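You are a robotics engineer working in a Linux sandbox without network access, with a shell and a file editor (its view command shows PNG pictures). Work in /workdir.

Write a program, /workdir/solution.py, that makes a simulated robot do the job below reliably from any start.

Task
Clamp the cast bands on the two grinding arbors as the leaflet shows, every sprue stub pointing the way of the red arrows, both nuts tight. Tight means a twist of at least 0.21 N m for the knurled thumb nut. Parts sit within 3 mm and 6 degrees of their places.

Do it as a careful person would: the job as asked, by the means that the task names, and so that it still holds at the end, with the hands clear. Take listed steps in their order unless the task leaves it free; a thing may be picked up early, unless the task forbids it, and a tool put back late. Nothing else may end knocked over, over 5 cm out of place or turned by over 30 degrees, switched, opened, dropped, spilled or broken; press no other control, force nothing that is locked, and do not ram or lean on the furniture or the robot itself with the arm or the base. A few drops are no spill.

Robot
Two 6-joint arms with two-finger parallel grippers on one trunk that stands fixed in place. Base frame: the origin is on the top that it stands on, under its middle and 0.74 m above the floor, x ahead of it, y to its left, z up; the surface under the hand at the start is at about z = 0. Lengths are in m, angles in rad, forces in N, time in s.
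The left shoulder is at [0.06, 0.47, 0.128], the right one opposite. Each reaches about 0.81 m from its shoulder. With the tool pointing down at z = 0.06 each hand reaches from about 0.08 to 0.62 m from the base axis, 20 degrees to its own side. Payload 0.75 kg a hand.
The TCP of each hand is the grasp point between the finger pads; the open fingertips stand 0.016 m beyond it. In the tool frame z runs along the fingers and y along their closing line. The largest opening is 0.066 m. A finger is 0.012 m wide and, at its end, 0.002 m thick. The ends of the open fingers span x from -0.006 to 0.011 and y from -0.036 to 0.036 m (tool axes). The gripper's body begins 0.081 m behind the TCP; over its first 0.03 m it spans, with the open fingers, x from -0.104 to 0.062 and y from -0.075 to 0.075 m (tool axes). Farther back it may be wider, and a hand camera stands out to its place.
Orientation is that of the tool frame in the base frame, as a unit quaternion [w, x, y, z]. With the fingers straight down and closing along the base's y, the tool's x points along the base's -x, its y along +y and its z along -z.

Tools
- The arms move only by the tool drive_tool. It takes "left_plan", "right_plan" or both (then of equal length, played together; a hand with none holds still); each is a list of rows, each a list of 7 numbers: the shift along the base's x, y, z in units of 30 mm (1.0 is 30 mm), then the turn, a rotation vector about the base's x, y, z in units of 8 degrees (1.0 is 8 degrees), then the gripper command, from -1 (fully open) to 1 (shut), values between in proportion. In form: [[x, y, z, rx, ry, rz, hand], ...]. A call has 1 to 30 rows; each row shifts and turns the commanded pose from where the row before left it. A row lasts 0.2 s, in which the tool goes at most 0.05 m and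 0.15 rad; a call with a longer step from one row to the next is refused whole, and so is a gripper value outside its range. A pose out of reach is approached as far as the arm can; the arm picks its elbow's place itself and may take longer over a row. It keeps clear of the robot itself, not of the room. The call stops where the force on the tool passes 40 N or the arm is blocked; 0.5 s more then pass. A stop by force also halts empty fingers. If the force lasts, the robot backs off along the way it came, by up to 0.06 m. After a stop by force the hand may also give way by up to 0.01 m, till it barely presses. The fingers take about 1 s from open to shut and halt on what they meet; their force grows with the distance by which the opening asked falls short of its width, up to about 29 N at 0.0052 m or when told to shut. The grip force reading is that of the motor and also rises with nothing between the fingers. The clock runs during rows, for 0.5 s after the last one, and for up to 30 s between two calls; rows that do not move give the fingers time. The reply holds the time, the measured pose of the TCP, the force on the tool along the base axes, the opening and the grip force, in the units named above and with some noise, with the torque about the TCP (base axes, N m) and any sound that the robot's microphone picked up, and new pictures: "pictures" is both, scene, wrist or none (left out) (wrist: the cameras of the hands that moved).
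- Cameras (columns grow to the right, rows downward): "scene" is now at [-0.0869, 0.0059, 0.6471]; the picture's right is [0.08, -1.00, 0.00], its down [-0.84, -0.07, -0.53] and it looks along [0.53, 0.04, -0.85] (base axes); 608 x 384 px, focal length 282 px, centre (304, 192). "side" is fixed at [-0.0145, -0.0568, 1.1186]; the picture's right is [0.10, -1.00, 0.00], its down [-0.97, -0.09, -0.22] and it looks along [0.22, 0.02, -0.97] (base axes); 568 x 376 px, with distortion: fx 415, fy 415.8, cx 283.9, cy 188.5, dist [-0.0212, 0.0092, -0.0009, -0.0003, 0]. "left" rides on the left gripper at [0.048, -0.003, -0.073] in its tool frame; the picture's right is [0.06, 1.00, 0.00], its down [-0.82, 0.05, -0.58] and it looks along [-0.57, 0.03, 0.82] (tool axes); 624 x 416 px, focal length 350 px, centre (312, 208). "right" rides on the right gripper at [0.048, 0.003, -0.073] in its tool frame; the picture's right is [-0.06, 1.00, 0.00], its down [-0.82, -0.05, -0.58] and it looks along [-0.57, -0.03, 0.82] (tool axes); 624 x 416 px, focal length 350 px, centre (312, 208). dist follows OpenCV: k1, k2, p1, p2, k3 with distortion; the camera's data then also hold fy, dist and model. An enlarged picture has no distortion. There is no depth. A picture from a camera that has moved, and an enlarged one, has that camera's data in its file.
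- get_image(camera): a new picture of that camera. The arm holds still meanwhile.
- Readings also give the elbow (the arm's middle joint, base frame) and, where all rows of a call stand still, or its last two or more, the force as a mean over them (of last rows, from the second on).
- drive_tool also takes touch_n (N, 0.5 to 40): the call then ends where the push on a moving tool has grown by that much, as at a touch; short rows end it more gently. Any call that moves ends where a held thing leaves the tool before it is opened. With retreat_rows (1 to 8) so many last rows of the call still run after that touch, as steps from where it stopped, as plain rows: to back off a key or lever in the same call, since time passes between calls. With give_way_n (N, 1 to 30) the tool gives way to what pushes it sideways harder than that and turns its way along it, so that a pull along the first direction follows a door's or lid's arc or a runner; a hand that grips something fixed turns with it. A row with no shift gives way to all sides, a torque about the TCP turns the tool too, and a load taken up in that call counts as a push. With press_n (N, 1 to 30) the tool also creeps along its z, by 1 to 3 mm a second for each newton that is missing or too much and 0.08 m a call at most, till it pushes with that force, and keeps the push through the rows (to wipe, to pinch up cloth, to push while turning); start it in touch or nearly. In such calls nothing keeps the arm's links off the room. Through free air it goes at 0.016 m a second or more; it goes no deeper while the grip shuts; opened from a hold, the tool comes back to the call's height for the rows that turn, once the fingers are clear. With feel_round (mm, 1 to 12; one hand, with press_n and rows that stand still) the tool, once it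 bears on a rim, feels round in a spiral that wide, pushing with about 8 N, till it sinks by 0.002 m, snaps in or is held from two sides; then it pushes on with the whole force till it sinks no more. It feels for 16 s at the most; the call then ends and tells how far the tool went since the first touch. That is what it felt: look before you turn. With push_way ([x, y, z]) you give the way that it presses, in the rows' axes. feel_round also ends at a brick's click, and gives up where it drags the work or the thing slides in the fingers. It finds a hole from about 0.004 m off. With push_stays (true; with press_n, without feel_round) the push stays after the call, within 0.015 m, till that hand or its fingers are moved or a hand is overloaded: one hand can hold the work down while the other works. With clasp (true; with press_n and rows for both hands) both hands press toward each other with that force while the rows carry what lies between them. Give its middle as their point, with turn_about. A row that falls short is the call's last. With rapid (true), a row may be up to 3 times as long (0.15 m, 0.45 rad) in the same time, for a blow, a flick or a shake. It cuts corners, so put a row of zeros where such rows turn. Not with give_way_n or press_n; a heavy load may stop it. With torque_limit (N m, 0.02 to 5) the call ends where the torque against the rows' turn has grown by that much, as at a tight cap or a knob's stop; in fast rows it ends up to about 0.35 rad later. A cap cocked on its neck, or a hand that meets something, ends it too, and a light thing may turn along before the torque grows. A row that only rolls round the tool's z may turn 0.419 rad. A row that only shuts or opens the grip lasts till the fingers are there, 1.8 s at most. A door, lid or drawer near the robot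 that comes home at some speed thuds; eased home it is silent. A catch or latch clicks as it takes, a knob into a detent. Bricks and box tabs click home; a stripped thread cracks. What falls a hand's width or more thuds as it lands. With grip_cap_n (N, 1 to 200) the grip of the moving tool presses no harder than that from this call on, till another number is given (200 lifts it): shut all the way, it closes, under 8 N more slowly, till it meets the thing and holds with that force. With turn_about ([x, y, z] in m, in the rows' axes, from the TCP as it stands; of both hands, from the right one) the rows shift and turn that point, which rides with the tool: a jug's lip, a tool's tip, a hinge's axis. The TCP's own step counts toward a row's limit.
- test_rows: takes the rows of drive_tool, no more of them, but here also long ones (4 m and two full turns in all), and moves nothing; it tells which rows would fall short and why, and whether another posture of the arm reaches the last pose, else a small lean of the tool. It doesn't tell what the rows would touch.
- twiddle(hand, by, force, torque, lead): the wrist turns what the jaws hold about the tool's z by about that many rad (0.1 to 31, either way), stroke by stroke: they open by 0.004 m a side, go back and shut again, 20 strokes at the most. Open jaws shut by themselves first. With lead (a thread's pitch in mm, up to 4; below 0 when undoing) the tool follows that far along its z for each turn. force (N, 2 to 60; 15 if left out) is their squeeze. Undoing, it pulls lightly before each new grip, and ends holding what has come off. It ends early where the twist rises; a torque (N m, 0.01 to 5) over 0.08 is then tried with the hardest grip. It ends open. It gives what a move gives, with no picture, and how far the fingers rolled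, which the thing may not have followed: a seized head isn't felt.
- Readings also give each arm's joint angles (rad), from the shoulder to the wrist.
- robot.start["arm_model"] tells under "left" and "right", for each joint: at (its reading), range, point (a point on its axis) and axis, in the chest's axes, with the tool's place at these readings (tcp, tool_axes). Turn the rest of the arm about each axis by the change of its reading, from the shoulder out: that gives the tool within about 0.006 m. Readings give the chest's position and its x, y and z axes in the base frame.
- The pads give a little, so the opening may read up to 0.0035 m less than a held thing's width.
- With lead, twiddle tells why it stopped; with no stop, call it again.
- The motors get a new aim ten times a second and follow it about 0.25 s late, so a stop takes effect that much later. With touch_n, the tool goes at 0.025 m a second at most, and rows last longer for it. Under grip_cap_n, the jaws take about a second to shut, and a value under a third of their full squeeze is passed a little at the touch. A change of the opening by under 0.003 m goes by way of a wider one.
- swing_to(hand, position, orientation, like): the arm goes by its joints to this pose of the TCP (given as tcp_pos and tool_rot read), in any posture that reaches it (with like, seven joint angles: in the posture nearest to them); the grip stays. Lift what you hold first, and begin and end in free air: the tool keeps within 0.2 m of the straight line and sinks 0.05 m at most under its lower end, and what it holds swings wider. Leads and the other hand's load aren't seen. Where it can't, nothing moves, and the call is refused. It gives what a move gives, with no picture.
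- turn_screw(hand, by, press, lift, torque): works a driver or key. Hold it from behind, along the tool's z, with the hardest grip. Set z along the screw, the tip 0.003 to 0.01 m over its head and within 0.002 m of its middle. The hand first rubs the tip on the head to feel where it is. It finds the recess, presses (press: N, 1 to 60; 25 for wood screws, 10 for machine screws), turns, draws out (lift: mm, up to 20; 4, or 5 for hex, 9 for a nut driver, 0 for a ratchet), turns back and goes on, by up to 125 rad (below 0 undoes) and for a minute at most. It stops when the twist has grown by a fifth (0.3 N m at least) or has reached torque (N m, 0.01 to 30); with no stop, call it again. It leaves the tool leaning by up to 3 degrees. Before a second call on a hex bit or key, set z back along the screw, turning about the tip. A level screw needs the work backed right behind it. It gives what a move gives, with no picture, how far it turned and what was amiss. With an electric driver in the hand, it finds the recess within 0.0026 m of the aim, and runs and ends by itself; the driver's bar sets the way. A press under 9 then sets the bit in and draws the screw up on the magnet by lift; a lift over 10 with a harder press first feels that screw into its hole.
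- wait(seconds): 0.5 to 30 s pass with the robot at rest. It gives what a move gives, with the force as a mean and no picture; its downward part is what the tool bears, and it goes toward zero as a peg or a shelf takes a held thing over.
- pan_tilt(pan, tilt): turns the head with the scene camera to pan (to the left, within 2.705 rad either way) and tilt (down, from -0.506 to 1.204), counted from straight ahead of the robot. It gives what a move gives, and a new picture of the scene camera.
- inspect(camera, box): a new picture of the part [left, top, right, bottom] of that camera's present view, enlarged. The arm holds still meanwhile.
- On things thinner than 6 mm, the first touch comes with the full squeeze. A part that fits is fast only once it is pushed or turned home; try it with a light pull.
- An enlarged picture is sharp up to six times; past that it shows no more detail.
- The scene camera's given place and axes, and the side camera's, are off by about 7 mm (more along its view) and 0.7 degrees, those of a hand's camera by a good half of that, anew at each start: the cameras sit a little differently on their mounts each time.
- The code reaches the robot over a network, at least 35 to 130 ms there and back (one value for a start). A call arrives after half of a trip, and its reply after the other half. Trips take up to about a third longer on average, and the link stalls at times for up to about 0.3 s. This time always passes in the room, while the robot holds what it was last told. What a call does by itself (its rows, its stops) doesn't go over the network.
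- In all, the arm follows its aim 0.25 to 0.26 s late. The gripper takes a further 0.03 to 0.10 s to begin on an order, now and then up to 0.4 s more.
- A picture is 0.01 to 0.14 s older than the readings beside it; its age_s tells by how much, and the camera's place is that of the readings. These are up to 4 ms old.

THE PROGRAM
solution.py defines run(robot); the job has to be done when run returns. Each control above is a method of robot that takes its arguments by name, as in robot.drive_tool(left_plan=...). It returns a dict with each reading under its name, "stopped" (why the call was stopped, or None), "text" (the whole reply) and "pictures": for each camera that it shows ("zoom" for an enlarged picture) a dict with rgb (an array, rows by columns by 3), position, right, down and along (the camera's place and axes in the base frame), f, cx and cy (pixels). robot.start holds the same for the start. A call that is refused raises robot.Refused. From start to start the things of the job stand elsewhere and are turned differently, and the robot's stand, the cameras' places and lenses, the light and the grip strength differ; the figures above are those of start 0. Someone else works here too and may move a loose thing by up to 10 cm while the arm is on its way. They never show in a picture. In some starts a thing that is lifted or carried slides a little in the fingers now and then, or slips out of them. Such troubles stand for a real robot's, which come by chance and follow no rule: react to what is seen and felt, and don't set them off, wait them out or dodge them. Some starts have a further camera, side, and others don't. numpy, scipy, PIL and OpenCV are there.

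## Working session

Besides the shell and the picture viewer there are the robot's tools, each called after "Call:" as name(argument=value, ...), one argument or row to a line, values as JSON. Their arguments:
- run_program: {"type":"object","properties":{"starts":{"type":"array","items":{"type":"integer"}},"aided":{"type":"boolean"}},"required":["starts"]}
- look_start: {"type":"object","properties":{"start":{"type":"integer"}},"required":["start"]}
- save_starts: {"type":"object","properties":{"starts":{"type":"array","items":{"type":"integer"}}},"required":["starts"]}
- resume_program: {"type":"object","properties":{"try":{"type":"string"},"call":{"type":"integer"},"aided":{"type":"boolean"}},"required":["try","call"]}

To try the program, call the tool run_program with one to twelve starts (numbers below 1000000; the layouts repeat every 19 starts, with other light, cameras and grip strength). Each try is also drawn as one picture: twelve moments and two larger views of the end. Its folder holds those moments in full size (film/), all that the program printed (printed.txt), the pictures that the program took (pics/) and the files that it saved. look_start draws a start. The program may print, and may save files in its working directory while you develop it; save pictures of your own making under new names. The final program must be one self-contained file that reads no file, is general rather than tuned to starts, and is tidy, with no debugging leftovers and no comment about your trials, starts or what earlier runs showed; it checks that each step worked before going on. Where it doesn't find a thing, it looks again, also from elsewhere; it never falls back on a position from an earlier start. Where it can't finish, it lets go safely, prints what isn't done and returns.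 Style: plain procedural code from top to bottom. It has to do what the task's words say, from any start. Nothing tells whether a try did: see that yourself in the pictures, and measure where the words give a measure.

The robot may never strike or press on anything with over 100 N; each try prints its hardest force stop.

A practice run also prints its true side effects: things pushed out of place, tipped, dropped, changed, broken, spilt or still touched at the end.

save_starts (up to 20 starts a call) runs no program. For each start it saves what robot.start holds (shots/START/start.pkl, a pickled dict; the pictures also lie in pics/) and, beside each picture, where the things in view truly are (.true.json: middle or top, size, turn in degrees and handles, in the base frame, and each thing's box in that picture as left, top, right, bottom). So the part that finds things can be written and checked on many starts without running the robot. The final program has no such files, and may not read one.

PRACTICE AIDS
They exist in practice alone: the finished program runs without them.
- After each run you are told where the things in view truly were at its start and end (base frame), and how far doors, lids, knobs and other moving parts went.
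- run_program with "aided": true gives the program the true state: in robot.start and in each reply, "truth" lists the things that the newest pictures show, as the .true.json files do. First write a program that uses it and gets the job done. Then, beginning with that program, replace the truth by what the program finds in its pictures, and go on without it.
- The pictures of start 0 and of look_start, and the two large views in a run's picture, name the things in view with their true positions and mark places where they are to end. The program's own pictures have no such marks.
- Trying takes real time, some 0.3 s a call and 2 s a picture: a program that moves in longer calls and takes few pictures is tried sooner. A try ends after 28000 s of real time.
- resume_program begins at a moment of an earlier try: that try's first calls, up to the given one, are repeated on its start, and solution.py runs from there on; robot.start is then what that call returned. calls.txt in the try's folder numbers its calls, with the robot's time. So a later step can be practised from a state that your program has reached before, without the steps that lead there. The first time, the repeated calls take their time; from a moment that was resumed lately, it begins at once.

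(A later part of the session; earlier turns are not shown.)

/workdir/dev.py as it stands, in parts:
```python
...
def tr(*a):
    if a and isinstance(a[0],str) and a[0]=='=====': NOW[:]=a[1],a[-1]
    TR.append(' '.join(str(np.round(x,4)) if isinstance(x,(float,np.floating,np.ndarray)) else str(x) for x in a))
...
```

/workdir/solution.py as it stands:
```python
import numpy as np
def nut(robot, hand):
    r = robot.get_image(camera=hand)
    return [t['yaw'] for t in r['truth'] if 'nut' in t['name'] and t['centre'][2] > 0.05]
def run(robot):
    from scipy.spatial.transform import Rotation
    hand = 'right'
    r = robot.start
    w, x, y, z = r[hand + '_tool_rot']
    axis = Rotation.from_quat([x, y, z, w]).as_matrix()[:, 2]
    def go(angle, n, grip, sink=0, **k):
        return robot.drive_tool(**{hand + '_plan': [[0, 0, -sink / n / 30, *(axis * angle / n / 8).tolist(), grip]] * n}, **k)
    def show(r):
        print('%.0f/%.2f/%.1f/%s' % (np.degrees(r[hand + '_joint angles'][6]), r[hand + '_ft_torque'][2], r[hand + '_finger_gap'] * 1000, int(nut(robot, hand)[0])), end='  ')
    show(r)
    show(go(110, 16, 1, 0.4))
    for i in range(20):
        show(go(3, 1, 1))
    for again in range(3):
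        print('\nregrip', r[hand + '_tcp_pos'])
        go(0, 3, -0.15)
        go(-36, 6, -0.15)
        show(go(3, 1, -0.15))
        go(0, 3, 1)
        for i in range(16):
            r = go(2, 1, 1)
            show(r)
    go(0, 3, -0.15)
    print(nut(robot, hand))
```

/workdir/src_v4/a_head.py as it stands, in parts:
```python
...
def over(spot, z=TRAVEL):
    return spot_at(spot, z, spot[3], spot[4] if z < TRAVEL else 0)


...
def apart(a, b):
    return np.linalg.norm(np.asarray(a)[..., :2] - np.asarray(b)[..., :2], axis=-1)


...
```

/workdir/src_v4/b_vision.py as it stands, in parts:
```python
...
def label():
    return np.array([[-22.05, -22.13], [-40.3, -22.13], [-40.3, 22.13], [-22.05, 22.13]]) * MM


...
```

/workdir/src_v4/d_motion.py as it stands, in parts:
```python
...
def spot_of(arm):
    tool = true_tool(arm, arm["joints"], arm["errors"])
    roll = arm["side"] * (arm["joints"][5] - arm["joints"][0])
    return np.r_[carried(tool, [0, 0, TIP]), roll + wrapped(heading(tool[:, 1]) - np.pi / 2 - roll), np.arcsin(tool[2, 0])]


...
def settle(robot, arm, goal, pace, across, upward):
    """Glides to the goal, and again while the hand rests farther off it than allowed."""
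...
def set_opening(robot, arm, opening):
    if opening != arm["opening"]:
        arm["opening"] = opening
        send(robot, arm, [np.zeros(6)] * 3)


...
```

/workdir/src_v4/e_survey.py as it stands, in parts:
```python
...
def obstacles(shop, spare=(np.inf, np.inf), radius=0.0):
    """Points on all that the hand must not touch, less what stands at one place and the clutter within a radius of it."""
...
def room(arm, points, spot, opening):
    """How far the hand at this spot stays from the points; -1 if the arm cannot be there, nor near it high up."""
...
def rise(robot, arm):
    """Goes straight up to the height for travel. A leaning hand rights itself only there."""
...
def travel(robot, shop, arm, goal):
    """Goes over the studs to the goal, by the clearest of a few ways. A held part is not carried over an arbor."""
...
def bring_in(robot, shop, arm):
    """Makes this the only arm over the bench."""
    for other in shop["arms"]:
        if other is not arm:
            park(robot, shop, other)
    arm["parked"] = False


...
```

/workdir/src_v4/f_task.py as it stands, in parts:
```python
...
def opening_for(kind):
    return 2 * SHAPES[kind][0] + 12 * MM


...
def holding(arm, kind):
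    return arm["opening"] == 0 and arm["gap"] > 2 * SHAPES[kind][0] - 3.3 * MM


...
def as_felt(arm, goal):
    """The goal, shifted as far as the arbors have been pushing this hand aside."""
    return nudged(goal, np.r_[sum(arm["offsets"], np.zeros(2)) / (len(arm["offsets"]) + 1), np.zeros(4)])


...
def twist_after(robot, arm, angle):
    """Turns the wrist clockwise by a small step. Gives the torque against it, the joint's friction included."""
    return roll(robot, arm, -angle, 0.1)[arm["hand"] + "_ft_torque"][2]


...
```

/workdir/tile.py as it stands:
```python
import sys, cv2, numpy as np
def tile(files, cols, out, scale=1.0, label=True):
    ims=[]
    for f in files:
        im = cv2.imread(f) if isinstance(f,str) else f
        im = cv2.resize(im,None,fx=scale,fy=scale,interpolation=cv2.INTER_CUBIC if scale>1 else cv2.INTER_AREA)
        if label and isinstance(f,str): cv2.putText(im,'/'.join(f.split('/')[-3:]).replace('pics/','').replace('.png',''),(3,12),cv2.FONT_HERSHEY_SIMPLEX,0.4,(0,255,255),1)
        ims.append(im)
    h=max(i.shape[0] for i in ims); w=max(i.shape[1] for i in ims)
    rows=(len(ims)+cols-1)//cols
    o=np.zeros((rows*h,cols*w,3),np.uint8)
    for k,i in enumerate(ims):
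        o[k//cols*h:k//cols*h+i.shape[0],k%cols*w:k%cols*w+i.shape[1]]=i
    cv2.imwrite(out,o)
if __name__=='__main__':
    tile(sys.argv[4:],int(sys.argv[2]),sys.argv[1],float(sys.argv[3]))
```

Call:
resume_program(
  try="023_start51",
  call=455,
  aided=true,
)

```text
start 51: the program ran to its end; ended at 754 s after 156 calls; force stops 0; side effects: none; picture: runs/026_start51/film.png
truly, at the start (base frame, m): cast rose gold band middle [0.255, 0.195, 0.024], turned -45.0 degrees; blue spacer middle [0.258, 0.142, 0.024], turned 162.0 degrees; cast rose gold band middle [0.262, 0.089, 0.024], turned 109.0 degrees; small clamp collar middle [0.313, 0.202, 0.028], turned -20.0 degrees; cast yellow gold band middle [0.319, 0.148, 0.024], turned 33.0 degrees; black spacer middle [0.323, 0.092, 0.024], turned -174.0 degrees; cast yellow gold band middle [0.173, -0.246, 0.024], turned 104.0 degrees; black spacer middle [0.197, -0.298, 0.024], turned 51.0 degrees; cast yellow gold band middle [0.219, -0.35, 0.024], turned -102.0 degrees; blue spacer middle [0.229, -0.223, 0.024], turned -25.0 degrees; cast rose gold band middle [0.252, -0.276, 0.024], turned -78.0 degrees; large clamp collar middle [0.274, -0.324, 0.028], turned 129.0 degrees; orange bridge bar middle [0.363, -0.081, 0.018], turned -101.0 degrees; knurled thumb nut middle [0.422, -0.183, 0.008], turned -73.0 degrees; knurled thumb nut middle [0.37, -0.302, 0.008], turned -144.0 degrees; left ring board middle [0.288, 0.144, 0.012], turned -85.0 degrees
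truly, at the end (base frame, m): cast rose gold band middle [0.266, 0.007, 0.029], turned -180.0 degrees; blue spacer middle [0.268, -0.077, 0.035], turned 161.0 degrees; cast rose gold band middle [0.266, 0.007, 0.041], turned 179.0 degrees; small clamp collar middle [0.268, 0.006, 0.064], turned -21.0 degrees; cast yellow gold band middle [0.266, -0.077, 0.029], turned -180.0 degrees; black spacer middle [0.268, 0.007, 0.047], turned 179.0 degrees; cast yellow gold band middle [0.266, -0.077, 0.054], turned 180.0 degrees; black spacer middle [0.268, 0.007, 0.035], turned 81.0 degrees; cast yellow gold band middle [0.266, -0.077, 0.042], turned -180.0 degrees; blue spacer middle [0.268, -0.077, 0.048], turned -4.0 degrees; cast rose gold band middle [0.266, 0.007, 0.054], turned -180.0 degrees; large clamp collar middle [0.268, -0.077, 0.064], turned 130.0 degrees; orange bridge bar middle [0.267, -0.035, 0.075], turned -90.0 degrees; knurled thumb nut middle [0.422, -0.183, 0.008], turned -73.0 degrees; knurled thumb nut middle [0.268, 0.007, 0.087], turned -75.0 degrees; wooden rest middle [0.363, -0.081, 0.007], turned -101.0 degrees
-164/0.14/26.1/120  -54/0.20/25.8/11  -51/0.17/25.8/8  -48/0.19/25.8/5  -45/0.20/25.8/2  -42/0.22/25.8/-1  -39/0.18/25.8/-4  -36/0.21/25.8/-7  -33/0.26/25.8/-10  -30/0.25/25.8/-12  -27/0.25/25.8/-15  -24/0.32/25.8/-18  -21/0.39/25.8/-21  -19/0.42/26.1/-22  -16/0.43/26.1/-24  -13/0.44/26.1/-26  -10/0.51/26.0/-28  -7/0.49/26.3/-28  -4/0.45/26.7/-28  -1/0.52/27.1/-28  2/0.42/27.2/-29  6/0.28/26.3/-29  
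regrip [0.2734, -0.0024, 0.1029]
-27/0.13/37.4/-29  -25/0.12/26.4/-29  -23/0.21/26.4/-29  -21/0.22/26.3/-29  -19/0.21/25.9/-29  -17/0.22/25.9/-29  -15/0.29/25.9/-29  -13/0.28/25.9/-29  -11/0.35/26.1/-29  -9/0.41/26.1/-29  -7/0.49/26.0/-29  -6/0.44/26.1/-29  -4/0.43/26.2/-30  -2/0.47/26.3/-30  1/0.39/26.3/-30  3/0.19/26.1/-30  4/0.46/26.1/-30  
regrip [0.2719, -0.005, 0.0989]
-28/0.14/38.1/-30  -26/0.16/26.9/-30  -24/0.10/26.7/-30  -22/0.25/26.4/-31  -20/0.40/26.4/-32  -18/0.54/26.5/-32  -17/0.68/26.6/-32  -14/0.58/27.3/-32  -13/0.57/27.8/-32  -11/0.64/28.1/-32  -8/0.28/25.6/-34  -6/0.24/25.6/-36  -4/0.21/25.6/-38  -2/0.28/25.6/-40  -0/0.30/25.6/-41  2/0.24/25.6/-43  4/0.22/25.6/-45  
regrip [0.2724, -0.0039, 0.0966]
-29/0.17/37.7/-45  -27/0.25/26.0/-47  -25/0.27/26.0/-49  -23/0.31/26.0/-51  -21/0.26/26.0/-53  -19/0.26/26.0/-55  -17/0.31/26.0/-57  -15/0.26/26.0/-59  -13/0.37/26.0/-61  -11/0.31/26.0/-63  -9/0.33/26.0/-65  -7/0.31/26.0/-67  -5/0.28/26.0/-69  -3/0.32/26.0/-71  -1/0.38/26.0/-73  1/0.43/26.0/-74  3/0.38/26.1/-75  [-75.0]
```

```bash
cd /workdir && cat mkexp.py; echo ------; cat exp.py | head -40; echo -----; sed -n 1,40p lib.py; for s in 41 43 44 45 47 48 49 51; do tail -8 runs/023_start$s/calls.txt | tr '\n' ';'; echo; done
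```

```text
# mkexp.py RUN index : builds solution.py from src + exp.py with the saved state embedded
import sys,pickle,base64,zlib,re,glob
from lib import raw,unpack
import numpy as np
S=[k for t,k in raw(sys.argv[1]) if t=='state'];print([k['n'] for k in S])
st=unpack(S[int(sys.argv[2])])
for a in st['shop']['arms']+[st['arm']]: a['lens']=dict(a['lens'],rgb=np.zeros(a['lens']['rgb'].shape[:2],bool))
print('state at call',st['n'])
src=''.join(open(f).read() for f in sorted(glob.glob('src/*.py')));src=re.sub(r'(?m)^( *)#T ',r'\1',src)
src+='\nimport pickle,base64,zlib\nSTATE=pickle.loads(zlib.decompress(base64.b64decode(%r)))\n'%base64.b64encode(zlib.compress(pickle.dumps(st)))
open('solution.py','w').write(src+'STRESS=SEED=0\n'+open('exp.py').read()+open('dev.py').read())
------
def true_of(robot,cam,kind,place):
    r=robot.get_image(camera=cam);return [t for t in r['truth'] if all(w in t['name'] for w in kind.split()) and 'centre' in t]
def run(robot):
    shop = dict(arms=[new_arm(robot.start, hand) for hand in HANDS], needed=[kind for step in STEPS for kind in step], misses=[])
    shop["bad grips"] = []
    rng=np.random.default_rng(int(robot.start['left_tcp_pos'][0]*1e4))
    survey(robot,shop)
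    for arm in shop["arms"]:
        bring_in(robot, shop, arm); calibrate(robot, shop, arm)
    parts=sorted(shop['parts'],key=lambda p:(p['kind'] not in('nut','small collar','large collar','bar'),rng.random()))[:11]
    parts.sort(key=lambda p:p['pose'][1,3])
    for part in parts:
      try:
        kind=part['kind'];shop['parts']=[p for p in shop['parts'] if p is not part];place=part['pose'][:3,3]
        arm=max(shop['arms'],key=lambda a:-apart(a['shoulder'],place));tr('=====',kind,arm['hand'])
        bring_in(robot,shop,arm)
        pose=find_from_above(robot,shop,arm,kind,part['pose'])
        if pose is None: continue
        before=true_of(robot,arm['hand'],kind,place);t0=min(before,key=lambda t:apart(t['centre'],pose[:3,3]));off=carried(pose,[0,0,SHAPES[kind][2]/2])-t0['centre']
        yaws=plan_grip(robot,shop,arm,kind,pose,pose,True)
        if yaws is None: continue
        held=take(robot,shop,arm,kind,pose,yaws[0])
        if held is not None:
            s=spot_of(arm);s[4]=rng.uniform(-0.6,0.6) if kind=='nut' or 'collar' in kind else rng.uniform(-0.3,0.3)
            if room(arm,obstacles(shop),s,0.03)>0.015: glide(robot,arm,s)
        let_go(robot,arm,kind);glide(robot,arm,spot_at(spot_of(arm),TRAVEL,spot_of(arm)[3]))
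        after=true_of(robot,'scene',kind,place)+true_of(robot,arm['hand'],kind,place)
        others=[t for t in before if t is not t0]
        after=[t for t in after if all(apart(t['centre'],o['centre'])>0.004 for o in others)]
        t1=min(after,key=lambda t:apart(t['centre'],t0['centre']));c=np.array(t1['centre'])+off
        tr('DROP',kind,t0['centre'],t1['centre'],t1['tilt'],t1['foot_top_z'])
        points=obstacles(shop,c,0.02);yaws=ALL_YAWS
        for k in range(2):
            yaw=best_yaw(arm,points[points[:,2]>0.04],np.r_[c[:2],0.04],opening_for(kind),yaws,spot_of(arm)[3]);yaws=yaws[np.abs(wrapped(yaws-yaw))>1.2]
            s=spot_at(c+rng.normal(0,0.004,3),TRAVEL,yaw)
            if room(arm,points,s,arm['opening'])<0.005: continue
            travel(robot,shop,arm,s)
            keep('tumbled',view=close_view(robot,arm,c,0.156 if kind=='bar' else 0.092),kind=kind,c=c,t=t1,far=True)
            s=spot_at(c,max(0.042,t1['foot_top_z'][1]+0.016),yaw)
            if k==1 and room(arm,points,s,arm['opening'])>0.005:
-----
import pickle,glob
for _f in sorted(glob.glob('/workdir/src/[a-y]_*.py')): exec(compile(open(_f).read(),_f,'exec'))
np.set_printoptions(precision=4, suppress=True, linewidth=200)
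from tile import tile
def unpack(x):
    if isinstance(x,dict): return {k:unpack(v) for k,v in x.items()}
    if isinstance(x,list): return [unpack(v) for v in x]
    if isinstance(x,tuple) and len(x)==2 and isinstance(x[0],str) and x[0]=='IMG':
        im=cv2.imdecode(np.frombuffer(x[1],np.uint8),-1);return im.astype(np.float32) if im.ndim==3 else im
    return x
def raw(run): return pickle.load(open(f'/workdir/runs/{run}/log.pkl','rb'))
def load(run,tags=None): return [(t,unpack(k) if tags is None or t in tags else k) for t,k in raw(run)]
def pic(r): return list(r['pictures'].values())[0]
def draw(v,P,scale=1,col=(0,255,255),im=None,gain=1.3):
    if im is None: im=cv2.resize(np.clip(v['rgb'][...,::-1]*gain,0,255).astype(np.uint8),None,fx=scale,fy=scale,interpolation=cv2.INTER_CUBIC)
    for u in (project(v,P)+0.5)*scale-0.5:
        if 0<=u[0]<im.shape[1]-1 and 0<=u[1]<im.shape[0]-1: im[int(round(u[1])),int(round(u[0]))]=col
    return im
def crop(im,u,h):
    im=cv2.copyMakeBorder(im,h,h,h,h,0);x,y=np.clip(np.round(u).astype(int),0,[im.shape[1]-2*h,im.shape[0]-2*h]);return im[y:y+2*h,x:x+2*h].copy()
def kind_of(n):
    for k in SHAPES:
        if all(w in n for w in k.split()): return k
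def truth(s):
    import json
    T={}
    for f in glob.glob(f'/workdir/shots/{s}/pics/*.true.json'):
        for t in json.load(open(f))['things']:
            if 'centre' in t: T[(t['name'],tuple(t['centre']))]=t
    return list(T.values())
667 977.6 s drive_tool;668 979.0 s drive_tool;669 980.1 s drive_tool;670 982.7 s drive_tool;671 982.8 s inspect;672 984.9 s drive_tool;673 987.6 s drive_tool;674 988.5 s swing_to;
610 929.3 s drive_tool;611 930.1 s drive_tool;612 931.5 s drive_tool;613 932.7 s drive_tool;614 933.9 s drive_tool;615 934.0 s inspect;616 937.5 s drive_tool;617 938.3 s swing_to;
657 983.0 s drive_tool;658 983.7 s drive_tool;659 985.1 s drive_tool;660 986.2 s drive_tool;661 989.0 s drive_tool;662 989.0 s inspect;663 993.1 s drive_tool;664 993.9 s swing_to;
588 908.4 s drive_tool;589 909.2 s drive_tool;590 910.6 s drive_tool;591 911.8 s drive_tool;592 915.5 s drive_tool;593 915.6 s inspect;594 919.1 s drive_tool;595 919.9 s swing_to;
506 760.1 s drive_tool;507 761.5 s drive_tool;508 762.8 s drive_tool;509 766.6 s drive_tool;510 766.7 s inspect;511 769.6 s drive_tool;512 772.0 s drive_tool;513 772.8 s swing_to;
654 964.5 s drive_tool;655 965.3 s drive_tool;656 966.6 s drive_tool;657 967.8 s drive_tool;658 969.1 s drive_tool;659 969.2 s inspect;660 973.3 s drive_tool;661 974.0 s swing_to;
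565 871.9 s drive_tool;566 872.7 s drive_tool;567 874.1 s drive_tool;568 875.4 s drive_tool;569 880.2 s drive_tool;570 880.3 s inspect;571 883.9 s drive_tool;572 884.7 s swing_to;
572 872.7 s drive_tool;573 873.4 s drive_tool;574 875.6 s drive_tool;575 876.8 s drive_tool;576 882.0 s drive_tool;577 882.0 s inspect;578 885.5 s drive_tool;579 886.3 s swing_to;
```

```bash
cd /workdir && cat > exp_nuts.py <<'EOF'

def nut_yaws(robot, arm):
    r = robot.r.get_image(camera=arm['hand'])
    ts = [t for t in r['truth'] if 'nut' in t['name'] and t['centre'][2] > 0.05]
    s = spot_of(arm)
    return int(min(ts, key=lambda t: apart(t['centre'], s))['yaw']) if ts else None

def wring(robot, arm):
    friction = np.median([twist_after(robot, arm, 2 * DEGREE) for _ in range(3)])
    log = [str(nut_yaws(robot, arm))]
    set_opening(robot, arm, 0)
    twists = [0]
    while holding(arm, "nut") and len(twists) < 22 and max(twists) < FIRM and twists[-1] > max(twists) - 0.1:
        twists.append(twist_after(robot, arm, 1.2 * DEGREE) - friction)
        log.append('%d/%s' % (100 * twists[-1], nut_yaws(robot, arm)))
    tr('wring', round(friction, 2), ' '.join(log))
    return max(twists)

_screw_down = screw_down
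NUTS = []
def screw_down(robot, shop, arm, goal, turned):
    if not any(g is goal for a, g in NUTS): NUTS.append((arm, goal))
    return _screw_down(robot, shop, arm, goal, turned)

_assemble = assemble
def assemble(robot, shop):
    _assemble(robot, shop)
    for arm, goal in (NUTS + NUTS)[:3]:
        tr('===== recheck', arm['hand'], goal[:3, 3], 0)
        bring_in(robot, shop, arm)
        points = obstacles(shop, goal[:3, 3], 0.016)
        grip = np.r_[as_felt(arm, goal)[:2, 3], THREAD_START]
        clear = np.array([room(arm, points, np.r_[grip, yaw, 0], opening_for("nut")) > 0.012 for yaw in ALL_YAWS])
        runs = ndimage.label(clear)[0]
        span = ALL_YAWS[runs == np.bincount(runs, clear).argmax()]
        spot = np.r_[grip, np.clip(0, span[0] + 1.8, span[-1]), 0]
        travel(robot, shop, arm, over(spot))
        set_opening(robot, arm, opening_for('nut'))
        settle(robot, arm, over(spot), 0.02, 1.5 * MM, 3 * MM)
        for i in range(3):
            settle(robot, arm, np.r_[grip, spot_of(arm)[3], 0], 0.004, 0.9 * MM, 1.5 * MM)
            t = wring(robot, arm)
            set_opening(robot, arm, opening_for('nut'))
            if t >= FIRM: break
        rise(robot, arm)
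EOF
(cat src/*.py | sed 's/^\( *\)#T /\1/'; echo "STRESS=0;SEED=0;ROWS=(7,36)"; cat exp_nuts.py dev.py) > solution.py; python3 -c "import ast;ast.parse(open('solution.py').read())"
```

```text
(no output)
```

Call:
run_program(
  starts=[38,39,40,42,46,50],
  aided=true,
)

```text
start 38: the program ran to its end; ended at 960 s after 660 calls; force stops 0; side effects: none; picture: runs/027_start38/film.png
truly, at the start (base frame, m): cast rose gold band middle [0.169, 0.377, 0.024], turned -57.0 degrees; blue spacer middle [0.161, 0.324, 0.024], turned 150.0 degrees; cast rose gold band middle [0.154, 0.271, 0.024], turned 97.0 degrees; small clamp collar middle [0.227, 0.371, 0.028], turned -32.0 degrees; cast yellow gold band middle [0.222, 0.317, 0.024], turned 21.0 degrees; black spacer middle [0.213, 0.262, 0.024], turned 174.0 degrees; cast yellow gold band middle [0.267, -0.106, 0.024], turned 64.0 degrees; black spacer middle [0.25, -0.16, 0.024], turned 11.0 degrees; cast yellow gold band middle [0.233, -0.214, 0.024], turned -142.0 degrees; blue spacer middle [0.323, -0.124, 0.024], turned -65.0 degrees; cast rose gold band middle [0.307, -0.179, 0.024], turned -118.0 degrees; large clamp collar middle [0.292, -0.23, 0.028], turned 89.0 degrees; orange bridge bar middle [0.327, 0.179, 0.018], turned -91.0 degrees; knurled thumb nut middle [0.326, 0.052, 0.008], turned -29.0 degrees; knurled thumb nut middle [0.133, -0.158, 0.008], turned -95.0 degrees; left ring board middle [0.19, 0.32, 0.012], turned -97.0 degrees
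truly, at the end (base frame, m): cast rose gold band middle [0.216, 0.107, 0.029], turned 180.0 degrees; blue spacer middle [0.218, 0.023, 0.048], turned 149.0 degrees; cast rose gold band middle [0.216, 0.107, 0.041], turned -180.0 degrees; small clamp collar middle [0.218, 0.107, 0.064], turned -37.0 degrees; cast yellow gold band middle [0.216, 0.023, 0.029], turned -179.0 degrees; black spacer middle [0.218, 0.107, 0.035], turned 175.0 degrees; cast yellow gold band middle [0.216, 0.023, 0.054], turned 180.0 degrees; black spacer middle [0.218, 0.107, 0.048], turned 2.0 degrees; cast yellow gold band middle [0.216, 0.023, 0.041], turned 180.0 degrees; blue spacer middle [0.218, 0.023, 0.035], turned -75.0 degrees; cast rose gold band middle [0.216, 0.107, 0.054], turned 180.0 degrees; large clamp collar middle [0.218, 0.023, 0.064], turned 88.0 degrees; orange bridge bar middle [0.218, 0.064, 0.075], turned -90.0 degrees; knurled thumb nut middle [0.218, 0.023, 0.087], turned 148.0 degrees; knurled thumb nut middle [0.218, 0.107, 0.087], turned -12.0 degrees; left ring board middle [0.19, 0.321, 0.012], turned -97.0 degrees
nut tightened to 0.34 N m
nut tightened to 0.32 N m

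start 39: the program ran to its end; ended at 1088 s after 770 calls; force stops 0; side effects: none; picture: runs/027_start39/film.png
truly, at the start (base frame, m): cast rose gold band middle [0.128, 0.192, 0.024], turned -17.0 degrees; blue spacer middle [0.156, 0.146, 0.024], turned -170.0 degrees; cast rose gold band middle [0.185, 0.102, 0.024], turned 137.0 degrees; small clamp collar middle [0.176, 0.225, 0.028], turned 8.0 degrees; cast yellow gold band middle [0.207, 0.181, 0.024], turned 61.0 degrees; black spacer middle [0.237, 0.134, 0.024], turned -146.0 degrees; cast yellow gold band middle [0.312, -0.19, 0.024], turned 58.0 degrees; black spacer middle [0.29, -0.242, 0.024], turned 5.0 degrees; cast yellow gold band middle [0.268, -0.294, 0.024], turned -148.0 degrees; blue spacer middle [0.367, -0.214, 0.024], turned -71.0 degrees; cast rose gold band middle [0.345, -0.267, 0.024], turned -124.0 degrees; large clamp collar middle [0.325, -0.316, 0.028], turned 83.0 degrees; orange bridge bar middle [0.385, -0.035, 0.018], turned -99.0 degrees; knurled thumb nut middle [0.357, 0.168, 0.008], turned 74.0 degrees; knurled thumb nut middle [0.058, -0.237, 0.008], turned -17.0 degrees; right ring board middle [0.318, -0.254, 0.012], turned -112.0 degrees
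truly, at the end (base frame, m): cast rose gold band middle [0.266, 0.007, 0.054], turned 179.0 degrees; blue spacer middle [0.268, -0.077, 0.048], turned -111.0 degrees; cast rose gold band middle [0.266, 0.007, 0.041], turned -180.0 degrees; small clamp collar middle [0.268, 0.007, 0.064], turned 7.0 degrees; cast yellow gold band middle [0.266, -0.077, 0.029], turned -179.0 degrees; black spacer middle [0.268, 0.007, 0.035], turned -144.0 degrees; cast yellow gold band middle [0.266, -0.077, 0.041], turned 179.0 degrees; black spacer middle [0.268, 0.007, 0.048], turned -5.0 degrees; cast yellow gold band middle [0.266, -0.077, 0.054], turned -178.0 degrees; blue spacer middle [0.268, -0.077, 0.035], turned -72.0 degrees; cast rose gold band middle [0.266, 0.007, 0.029], turned 179.0 degrees; large clamp collar middle [0.268, -0.077, 0.064], turned 82.0 degrees; orange bridge bar middle [0.267, -0.036, 0.075], turned -90.0 degrees; knurled thumb nut middle [0.268, -0.077, 0.087], turned -81.0 degrees; knurled thumb nut middle [0.268, 0.007, 0.087], turned 70.0 degrees; right ring board middle [0.318, -0.254, 0.012], turned -112.0 degrees
nut tightened to 0.31 N m
nut tightened to 0.35 N m

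start 40: the program ran to its end; ended at 1036 s after 803 calls; force stops 0; side effects: none; picture: runs/027_start40/film.png
truly, at the start (base frame, m): cast rose gold band middle [0.21, 0.319, 0.024], turned -39.0 degrees; blue spacer middle [0.219, 0.266, 0.024], turned 168.0 degrees; cast rose gold band middle [0.229, 0.214, 0.024], turned 115.0 degrees; small clamp collar middle [0.267, 0.332, 0.028], turned -14.0 degrees; cast yellow gold band middle [0.279, 0.28, 0.024], turned 39.0 degrees; black spacer middle [0.289, 0.224, 0.024], turned -168.0 degrees; cast yellow gold band middle [0.181, -0.117, 0.024], turned 66.0 degrees; black spacer middle [0.167, -0.173, 0.024], turned 13.0 degrees; cast yellow gold band middle [0.151, -0.227, 0.024], turned -140.0 degrees; blue spacer middle [0.238, -0.134, 0.024], turned -63.0 degrees; cast rose gold band middle [0.224, -0.189, 0.024], turned -116.0 degrees; large clamp collar middle [0.211, -0.241, 0.028], turned 91.0 degrees; orange bridge bar middle [0.37, 0.034, 0.018], turned -63.0 degrees; knurled thumb nut middle [0.323, -0.141, 0.008], turned 83.0 degrees; knurled thumb nut middle [0.399, -0.11, 0.008], turned -93.0 degrees; wooden rest middle [0.37, 0.034, 0.007], turned -63.0 degrees
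truly, at the end (base frame, m): cast rose gold band middle [0.266, 0.107, 0.029], turned -180.0 degrees; blue spacer middle [0.268, 0.023, 0.048], turned -151.0 degrees; cast rose gold band middle [0.266, 0.107, 0.054], turned 180.0 degrees; small clamp collar middle [0.268, 0.107, 0.064], turned -12.0 degrees; cast yellow gold band middle [0.266, 0.023, 0.029], turned -179.0 degrees; black spacer middle [0.268, 0.107, 0.035], turned -168.0 degrees; cast yellow gold band middle [0.266, 0.023, 0.041], turned -178.0 degrees; black spacer middle [0.268, 0.107, 0.048], turned 15.0 degrees; cast yellow gold band middle [0.266, 0.023, 0.054], turned -178.0 degrees; blue spacer middle [0.268, 0.023, 0.035], turned -56.0 degrees; cast rose gold band middle [0.266, 0.107, 0.041], turned -179.0 degrees; large clamp collar middle [0.268, 0.023, 0.064], turned 92.0 degrees; orange bridge bar middle [0.268, 0.066, 0.075], turned -89.0 degrees; knurled thumb nut middle [0.268, 0.107, 0.087], turned -102.0 degrees; knurled thumb nut middle [0.268, 0.023, 0.087], turned -22.0 degrees; left ring board middle [0.248, 0.273, 0.012], turned -79.0 degrees
nut tightened to 0.32 N m
nut tightened to 0.39 N m

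start 42: the program ran to its end; ended at 992 s after 739 calls; force stops 0; side effects: none; picture: runs/027_start42/film.png
truly, at the start (base frame, m): cast rose gold band middle [0.26, 0.198, 0.024], turned -54.0 degrees; blue spacer middle [0.255, 0.145, 0.024], turned 153.0 degrees; cast rose gold band middle [0.251, 0.092, 0.024], turned 100.0 degrees; small clamp collar middle [0.319, 0.196, 0.028], turned -29.0 degrees; cast yellow gold band middle [0.317, 0.142, 0.024], turned 24.0 degrees; black spacer middle [0.311, 0.086, 0.024], turned 177.0 degrees; cast yellow gold band middle [0.119, -0.116, 0.024], turned 64.0 degrees; black spacer middle [0.103, -0.171, 0.024], turned 11.0 degrees; cast yellow gold band middle [0.086, -0.225, 0.024], turned -142.0 degrees; blue spacer middle [0.176, -0.134, 0.024], turned -65.0 degrees; cast rose gold band middle [0.16, -0.189, 0.024], turned -118.0 degrees; large clamp collar middle [0.146, -0.24, 0.028], turned 89.0 degrees; orange bridge bar middle [0.42, -0.043, 0.018], turned -84.0 degrees; knurled thumb nut middle [0.278, -0.16, 0.008], turned -41.0 degrees; knurled thumb nut middle [0.425, -0.229, 0.008], turned 17.0 degrees; left ring board middle [0.285, 0.143, 0.012], turned -94.0 degrees
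truly, at the end (base frame, m): cast rose gold band middle [0.266, 0.007, 0.041], turned 178.0 degrees; blue spacer middle [0.268, -0.077, 0.035], turned -180.0 degrees; cast rose gold band middle [0.266, 0.007, 0.029], turned -179.0 degrees; small clamp collar middle [0.268, 0.007, 0.064], turned -31.0 degrees; cast yellow gold band middle [0.266, -0.077, 0.054], turned -180.0 degrees; black spacer middle [0.268, 0.007, 0.035], turned -153.0 degrees; cast yellow gold band middle [0.266, -0.077, 0.029], turned 179.0 degrees; black spacer middle [0.268, 0.007, 0.048], turned 2.0 degrees; cast yellow gold band middle [0.266, -0.077, 0.041], turned -179.0 degrees; blue spacer middle [0.268, -0.077, 0.048], turned -75.0 degrees; cast rose gold band middle [0.266, 0.007, 0.054], turned -179.0 degrees; large clamp collar middle [0.268, -0.077, 0.064], turned 89.0 degrees; orange bridge bar middle [0.269, -0.034, 0.075], turned -90.0 degrees; knurled thumb nut middle [0.268, 0.007, 0.087], turned -94.0 degrees; knurled thumb nut middle [0.268, -0.077, 0.087], turned 101.0 degrees; left ring board middle [0.285, 0.143, 0.012], turned -94.0 degrees
nut tightened to 0.36 N m
nut tightened to 0.33 N m

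start 46: the program ran to its end; ended at 903 s after 641 calls; force stops 0; side effects: none; picture: runs/027_start46/film.png
truly, at the start (base frame, m): cast rose gold band middle [0.298, 0.232, 0.024], turned -51.0 degrees; blue spacer middle [0.295, 0.179, 0.024], turned 156.0 degrees; cast rose gold band middle [0.294, 0.126, 0.024], turned 103.0 degrees; small clamp collar middle [0.356, 0.233, 0.028], turned -26.0 degrees; cast yellow gold band middle [0.357, 0.179, 0.024], turned 27.0 degrees; black spacer middle [0.355, 0.123, 0.024], turned -180.0 degrees; cast yellow gold band middle [0.244, -0.134, 0.024], turned 44.0 degrees; black spacer middle [0.211, -0.181, 0.024], turned -9.0 degrees; cast yellow gold band middle [0.176, -0.226, 0.024], turned -162.0 degrees; blue spacer middle [0.292, -0.171, 0.024], turned -85.0 degrees; cast rose gold band middle [0.258, -0.217, 0.024], turned -138.0 degrees; large clamp collar middle [0.227, -0.26, 0.028], turned 69.0 degrees; orange bridge bar middle [0.304, 0.005, 0.018], turned -94.0 degrees; knurled thumb nut middle [0.171, 0.304, 0.008], turned 155.0 degrees; knurled thumb nut middle [0.028, -0.102, 0.008], turned 11.0 degrees; left ring board middle [0.325, 0.178, 0.012], turned -91.0 degrees
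truly, at the end (base frame, m): cast rose gold band middle [0.216, 0.057, 0.041], turned -179.0 degrees; blue spacer middle [0.218, -0.027, 0.035], turned -165.0 degrees; cast rose gold band middle [0.216, 0.057, 0.029], turned -180.0 degrees; small clamp collar middle [0.218, 0.057, 0.064], turned -38.0 degrees; cast yellow gold band middle [0.216, -0.027, 0.029], turned -180.0 degrees; black spacer middle [0.218, 0.057, 0.048], turned 168.0 degrees; cast yellow gold band middle [0.216, -0.027, 0.054], turned -180.0 degrees; black spacer middle [0.218, 0.057, 0.035], turned -18.0 degrees; cast yellow gold band middle [0.216, -0.027, 0.041], turned -180.0 degrees; blue spacer middle [0.218, -0.027, 0.048], turned -82.0 degrees; cast rose gold band middle [0.216, 0.057, 0.054], turned -179.0 degrees; large clamp collar middle [0.218, -0.027, 0.064], turned 72.0 degrees; orange bridge bar middle [0.218, 0.014, 0.075], turned -90.0 degrees; knurled thumb nut middle [0.218, 0.057, 0.087], turned -73.0 degrees; knurled thumb nut middle [0.218, -0.027, 0.087], turned -43.0 degrees; left ring board middle [0.326, 0.18, 0.012], turned -91.0 degrees
nut tightened to 0.33 N m
nut tightened to 0.31 N m

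start 50: the program ran to its end; ended at 949 s after 675 calls; force stops 0; side effects: none; picture: runs/027_start50/film.png
truly, at the start (base frame, m): cast rose gold band middle [0.172, 0.248, 0.024], turned -80.0 degrees; blue spacer middle [0.144, 0.202, 0.024], turned 127.0 degrees; cast rose gold band middle [0.117, 0.157, 0.024], turned 74.0 degrees; small clamp collar middle [0.224, 0.219, 0.028], turned -55.0 degrees; cast yellow gold band middle [0.198, 0.172, 0.024], turned -2.0 degrees; black spacer middle [0.168, 0.125, 0.024], turned 151.0 degrees; cast yellow gold band middle [0.151, -0.159, 0.024], turned 84.0 degrees; black spacer middle [0.154, -0.216, 0.024], turned 31.0 degrees; cast yellow gold band middle [0.157, -0.273, 0.024], turned -122.0 degrees; blue spacer middle [0.21, -0.157, 0.024], turned -45.0 degrees; cast rose gold band middle [0.214, -0.214, 0.024], turned -98.0 degrees; large clamp collar middle [0.218, -0.266, 0.028], turned 109.0 degrees; orange bridge bar middle [0.276, -0.029, 0.018], turned -82.0 degrees; knurled thumb nut middle [0.28, -0.177, 0.008], turned -13.0 degrees; knurled thumb nut middle [0.094, -0.035, 0.008], turned 50.0 degrees; leaflet middle [0.466, 0.002, 0.133], turned -91.0 degrees
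truly, at the end (base frame, m): cast rose gold band middle [0.166, 0.007, 0.029], turned 180.0 degrees; blue spacer middle [0.168, -0.077, 0.048], turned 128.0 degrees; cast rose gold band middle [0.166, 0.007, 0.054], turned 178.0 degrees; small clamp collar middle [0.168, 0.007, 0.064], turned -55.0 degrees; cast yellow gold band middle [0.166, -0.077, 0.029], turned 180.0 degrees; black spacer middle [0.168, 0.007, 0.048], turned 150.0 degrees; cast yellow gold band middle [0.166, -0.077, 0.054], turned -179.0 degrees; black spacer middle [0.168, 0.007, 0.035], turned 79.0 degrees; cast yellow gold band middle [0.166, -0.077, 0.041], turned -180.0 degrees; blue spacer middle [0.168, -0.077, 0.035], turned -55.0 degrees; cast rose gold band middle [0.166, 0.007, 0.042], turned 180.0 degrees; large clamp collar middle [0.168, -0.077, 0.064], turned 109.0 degrees; orange bridge bar middle [0.169, -0.035, 0.075], turned -90.0 degrees; knurled thumb nut middle [0.168, -0.077, 0.087], turned -6.0 degrees; knurled thumb nut middle [0.168, 0.007, 0.087], turned -143.0 degrees; right ring board middle [0.184, -0.214, 0.012], turned -86.0 degrees
nut tightened to 0.44 N m
nut tightened to 0.32 N m
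```

```bash
cd /workdir; for s in 38 39 40 42 46 50; do echo "== $s grip $(grep -o 'gap 0.02[5-7][0-9]* [0-9.]*' runs/027_start$s/trace.txt | tail -1)"; grep -E "^wring|recheck|===== nut|sound|crack" runs/027_start$s/trace.txt | cut -c1-200; done
```

```text
== 38 grip gap 0.0255 32.6
===== nut right [ 0.138 -0.156  0.   ] attempt 0
===== nut left [0.1125 0.0643 0.    ] attempt 1
wring 0.1 -10 34/-10
===== nut left [0.332 0.054 0.   ] attempt 0
wring 0.11 149 32/148
===== recheck left [0.2237 0.1077 0.0798] 0
wring 0.1 -10 0/-10 7/-10 16/-10 18/-10 28/-10 29/-10 39/-11
===== recheck left [0.2234 0.0237 0.0798] 0
wring 0.11 148 35/148
===== recheck left [0.2237 0.1077 0.0798] 0
wring 0.09 -11 5/-11 9/-11 10/-11 24/-11 27/-11 18/-11 25/-11 29/-12 28/-12 36/-12
== 39 grip gap 0.0261 23.5
===== nut right [ 0.055 -0.231  0.   ] attempt 0
wring 0.12 80 26/79 30/77 28/76 31/75
===== nut left [0.357 0.173 0.   ] attempt 0
===== nut right [ 0.1611 -0.032   0.    ] attempt 1
wring 0.15 -78 30/-79 35/-80
===== recheck right [0.2673 0.0117 0.0798] 0
wring 0.11 75 21/75 22/75 24/75 23/74 28/74 23/74 26/74 22/74 16/73
wring 0.12 73 16/73 12/73 10/73 11/73 8/73 6/73
wring 0.12 73 15/73 18/73 21/73 22/73 22/73 28/72 31/72
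===== recheck right [ 0.2669 -0.0723  0.0798] 0
wring 0.11 -80 3/-80 10/-80 13/-80 11/-80 17/-80 21/-80 23/-80 25/-81 32/-81
===== recheck right [0.2673 0.0117 0.0798] 0
wring 0.13 72 26/72 24/72 26/72 27/71 27/71 26/71 24/71 20/71 20/70 25/70 20/70 24/70 10/70
wring 0.12 70 15/70 9/70 8/70 11/70 8/70 6/70 7/70 8/70 2/70
wring 0.14 70 31/70
== 40 grip gap 0.0263 23.7
===== nut right [ 0.326 -0.142  0.   ] attempt 0
===== nut right [ 0.325 -0.09   0.   ] attempt 1
===== nut left [0.1688 0.0634 0.    ] attempt 2
wring 0.07 -96 20/-96 26/-97 32/-98
===== nut right [ 0.403 -0.111  0.   ] attempt 0
wring 0.13 -21 39/-21
===== recheck left [0.2723 0.1048 0.0798] 0
wring 0.11 -98 18/-98 22/-98 25/-99 18/-99 15/-99 13/-99
wring 0.13 -99 -4/-99 1/-99 1/-99 4/-99 7/-99 10/-99 15/-99 18/-99 20/-99 24/-99 27/-100 26/-100 30/-100 31/-100
===== recheck right [0.2719 0.0208 0.0798] 0
wring 0.15 -21 17/-21 10/-21 16/-21 8/-21 6/-21
wring 0.15 -21 -3/-21 2/-21 8/-21 11/-21 15/-21 17/-21 20/-21 25/-21 23/-21 25/-21 23/-21 29/-22 26/-22 24/-22 23/-22 25/-22 16/-22
wring 0.14 -22 19/-22 13/-22 14/-22 14/-22 7/-22
===== recheck left [0.2723 0.1048 0.0798] 0
wring 0.13 -100 19/-100 21/-101 15/-101 17/-101 20/-101 12/-101 14/-101 15/-101 15/-101 12/-101 7/-101
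wring 0.09 -101 1/-101 -3/-101 0/-101 7/-101 15/-101 24/-101 34/-102
== 42 grip gap 0.026 23.4
===== nut right [ 0.267 -0.152  0.   ] attempt 0
wring 0.08 -92 36/-92
===== nut right [ 0.415 -0.218  0.   ] attempt 0
wring 0.11 105 24/105 29/104 26/103 27/103 25/103 26/103 33/102
===== recheck right [0.2564 0.0146 0.0798] 0
wring 0.1 -92 15/-92 12/-92 12/-92 0/-92
wring 0.09 -92 4/-92 3/-92 6/-92 10/-92 15/-92 15/-92 18/-92 20/-92 25/-92 26/-92 29/-92 26/-93 21/-93 22/-93 24/-93 0/-93
wring 0.09 -93 19/-93 18/-93 20/-93 16/-93 15/-93 14/-93 11/-93 8/-93
===== recheck right [ 0.2572 -0.0694  0.0798] 0
wring 0.09 102 4/102 17/102 21/102 25/102 28/102 31/101
===== recheck right [0.2564 0.0146 0.0798] 0
wring 0.1 -93 13/-93 12/-93 15/-93 13/-93 12/-93 -3/-93
wring 0.11 -93 3/-93 -2/-93 0/-93 9/-93 22/-94 23/-94 32/-94
== 46 grip gap 0.0259 33.6
===== nut left [0.167 0.308 0.   ] attempt 0
===== nut left [0.162 0.304 0.   ] attempt 1
wring 0.09 -67 30/-68 32/-68
===== nut right [ 0.016 -0.097  0.   ] attempt 0
===== nut right [ 0.055 -0.178  0.   ] attempt 1
wring 0.15 -37 16/-38 18/-39 28/-40 31/-41
===== recheck left [0.2103 0.0583 0.0798] 0
wring 0.11 -69 23/-69 24/-70 29/-71 35/-73
===== recheck right [ 0.2087 -0.0257  0.0798] 0
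wring 0.12 -41 16/-42 14/-42 14/-42 16/-42 8/-42 7/-42 11/-42 1/-42
wring 0.13 -42 27/-42 28/-42 34/-43
===== recheck left [0.2103 0.0583 0.0798] 0
wring 0.14 -73 39/-73
== 50 grip gap 0.0257 32.9
===== nut right [ 0.096 -0.037  0.   ] attempt 0
wring 0.12 -143 44/-143
===== nut right [ 0.286 -0.177  0.   ] attempt 0
wring 0.12 -3 30/-4 32/-5
===== recheck right [0.1707 0.0059 0.0798] 0
wring 0.12 -143 0/-143 6/-143 12/-143 13/-143 25/-143 28/-143 35/-143
===== recheck right [ 0.1712 -0.0781  0.0798] 0
wring 0.1 -5 17/-5 13/-5 9/-5 7/-5 6/-5
wring 0.15 -5 25/-5 29/-5 22/-6 31/-6
===== recheck right [0.1707 0.0059 0.0798] 0
wring 0.1 -143 4/-143 6/-143 4/-143 18/-143 26/-143 38/-143
```

```bash
cd /workdir && cat > solution.py <<'EOF'
import numpy as np
def nut(robot, hand):
    r = robot.get_image(camera=hand)
    return [t for t in r['truth'] if 'nut' in t['name'] and t['centre'][2] > 0.05], [t for t in r['truth'] if 'bar' in t['name']]
def run(robot):
    from scipy.spatial.transform import Rotation
    hand = 'right'
    r = robot.start
    w, x, y, z = r[hand + '_tool_rot']
    axis = Rotation.from_quat([x, y, z, w]).as_matrix()[:, 2]
    def go(angle, n, grip, sink=0, **k):
        r = robot.drive_tool(**{hand + '_plan': [[0, 0, -sink / n / 30, *(axis * angle / n / 8).tolist(), grip]] * n}, **k)
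        extra = [l for l in r['text'].split('\n') if l and not l.startswith(('left', 'right', 'chest', 'head', 'time'))]
        if extra: print(extra)
        return r
    def show(r):
        n, b = nut(robot, hand)
        print('%.2f/%.1f/%s/%s' % (r[hand + '_ft_torque'][2], r[hand + '_finger_gap'] * 1000, int(n[0]['yaw']), b[0]['tilt'] if b else '-'), end=' ')
    show(r)
    show(go(110, 16, 1, 0.4))
    for i in range(20):
        show(go(3, 1, 1))
    for again in range(6):
        print('\nregrip', r[hand + '_tcp_pos'])
        go(0, 3, -0.15)
        go(-36, 6, -0.15, sink=-3 * (again > 1))
        show(go(3, 1, -0.15))
        go(0, 3, 1)
        for i in range(16):
            r = go(2, 1, 1)
            show(r)
    go(0, 3, -0.15)
EOF
```

```text
(no output)
```

Call:
resume_program(
  try="023_start51",
  call=455,
  aided=true,
)

```text
start 51: the program ran to its end; ended at 814 s after 266 calls; force stops 0; side effects: none; picture: runs/028_start51/film.png
truly, at the start (base frame, m): cast rose gold band middle [0.255, 0.195, 0.024], turned -45.0 degrees; blue spacer middle [0.258, 0.142, 0.024], turned 162.0 degrees; cast rose gold band middle [0.262, 0.089, 0.024], turned 109.0 degrees; small clamp collar middle [0.313, 0.202, 0.028], turned -20.0 degrees; cast yellow gold band middle [0.319, 0.148, 0.024], turned 33.0 degrees; black spacer middle [0.323, 0.092, 0.024], turned -174.0 degrees; cast yellow gold band middle [0.173, -0.246, 0.024], turned 104.0 degrees; black spacer middle [0.197, -0.298, 0.024], turned 51.0 degrees; cast yellow gold band middle [0.219, -0.35, 0.024], turned -102.0 degrees; blue spacer middle [0.229, -0.223, 0.024], turned -25.0 degrees; cast rose gold band middle [0.252, -0.276, 0.024], turned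 -78.0 degrees; large clamp collar middle [0.274, -0.324, 0.028], turned 129.0 degrees; orange bridge bar middle [0.363, -0.081, 0.018], turned -101.0 degrees; knurled thumb nut middle [0.422, -0.183, 0.008], turned -73.0 degrees; knurled thumb nut middle [0.37, -0.302, 0.008], turned -144.0 degrees; left ring board middle [0.288, 0.144, 0.012], turned -85.0 degrees
truly, at the end (base frame, m): cast rose gold band middle [0.266, 0.007, 0.029], turned -180.0 degrees; cast rose gold band middle [0.266, 0.007, 0.041], turned 179.0 degrees; cast rose gold band middle [0.266, 0.007, 0.054], turned -179.0 degrees; orange bridge bar middle [0.267, -0.035, 0.075], turned -90.0 degrees; knurled thumb nut middle [0.422, -0.183, 0.008], turned -73.0 degrees; knurled thumb nut middle [0.268, 0.007, 0.087], turned -44.0 degrees; wooden rest middle [0.363, -0.081, 0.007], turned -101.0 degrees; left ring board middle [0.286, 0.146, 0.012], turned -85.0 degrees; leaflet middle [0.564, -0.053, 0.133], turned -87.0 degrees; right ring board middle [0.222, -0.287, 0.012], turned -66.0 degrees
0.14/26.1/120/0 0.20/25.8/11/0 0.17/25.8/8/0 0.22/25.8/5/0 0.19/25.8/2/0 0.22/25.8/-1/0 0.22/25.8/-4/0 0.23/25.8/-7/0 0.22/25.8/-10/0 0.27/25.8/-12/0 0.25/25.8/-16/0 0.35/25.8/-18/0 0.37/25.8/-21/0 0.42/25.8/-22/0 0.43/25.7/-25/0 0.44/25.9/-26/0 0.43/26.1/-27/0 0.40/26.6/-27/0 0.45/26.7/-27/0 0.42/26.8/-27/0 0.11/26.4/-28/0 0.49/26.4/-28/0 
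regrip [0.2734, -0.0024, 0.1029]
0.15/38.5/-28/0 0.22/26.6/-28/0 0.16/26.8/-28/0 0.19/26.7/-28/0 0.09/25.9/-28/0 0.21/26.0/-28/0 0.30/26.0/-28/0 0.42/26.0/-28/0 0.43/26.0/-28/0 0.51/26.0/-29/0 0.44/26.1/-29/0 0.40/26.4/-29/0 0.46/26.6/-29/0 0.40/26.6/-29/0 0.47/26.9/-30/0 0.46/26.9/-30/0 0.32/26.8/-30/0 
regrip [0.2725, -0.0042, 0.1008]
0.14/37.8/-30/0 0.46/26.6/-30/0 0.24/26.4/-30/0 0.22/26.0/-30/0 0.27/25.7/-30/0 0.35/25.8/-30/0 0.37/25.8/-30/0 0.49/25.8/-31/0 0.23/25.8/-31/0 0.22/25.8/-31/0 0.29/25.8/-31/0 0.34/25.8/-31/0 0.35/25.8/-31/0 0.12/25.5/-31/0 0.46/25.5/-31/0 0.57/25.7/-31/0 0.67/25.7/-32/0 
regrip [0.2715, -0.0063, 0.0973]
0.13/37.4/-32/0 0.45/26.4/-32/0 0.30/26.2/-32/0 0.31/25.9/-32/0 0.34/25.5/-32/0 0.37/25.4/-32/0 0.38/25.3/-32/0 0.44/25.3/-33/0 0.43/25.4/-33/0 0.14/25.0/-33/0 0.60/25.2/-33/0 0.70/25.2/-34/0 0.70/25.2/-35/0 0.73/25.2/-36/0 0.81/25.2/-38/0 0.88/25.2/-39/0 0.86/25.2/-40/0 
regrip [0.2707, -0.0083, 0.0978]
0.11/38.0/-40/0 0.40/26.0/-40/0 0.41/26.1/-40/0 0.32/25.9/-40/0 0.59/25.8/-40/0 0.37/25.7/-40/0 0.42/25.5/-40/0 0.36/25.3/-40/0 0.37/24.9/-40/0 0.41/24.9/-40/0 0.44/24.8/-41/0 0.50/24.8/-41/0 0.29/24.5/-41/0 0.75/24.5/-41/0 0.81/24.6/-41/0 0.87/24.6/-42/0 0.68/24.4/-42/0 
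regrip [0.2703, -0.0092, 0.1004]
0.11/38.4/-42/0 0.44/25.9/-42/0 0.44/26.0/-42/0 0.39/26.0/-42/0 0.23/25.9/-42/0 0.61/25.6/-42/0 0.64/25.6/-42/0 0.39/25.5/-42/0 0.46/25.2/-42/0 0.47/24.9/-42/0 0.48/24.8/-43/0 0.45/24.6/-43/0 0.50/24.3/-43/0 0.50/24.3/-43/0 0.34/24.0/-43/0 0.65/23.9/-43/0 0.93/23.9/-43/0 
regrip [0.2708, -0.0091, 0.1043]
0.14/38.4/-43/0 0.45/26.3/-43/0 0.43/26.1/-43/0 0.39/26.2/-43/0 0.42/26.3/-43/0 0.08/26.2/-43/0 0.16/25.7/-43/0 0.19/25.1/-43/0 0.24/25.3/-43/0 0.29/25.0/-43/0 0.31/24.8/-43/0 0.31/24.4/-43/0 0.30/24.6/-44/0 0.40/24.5/-44/0 0.43/24.2/-44/0 0.13/21.3/-44/0 0.21/20.8/-44/0
```

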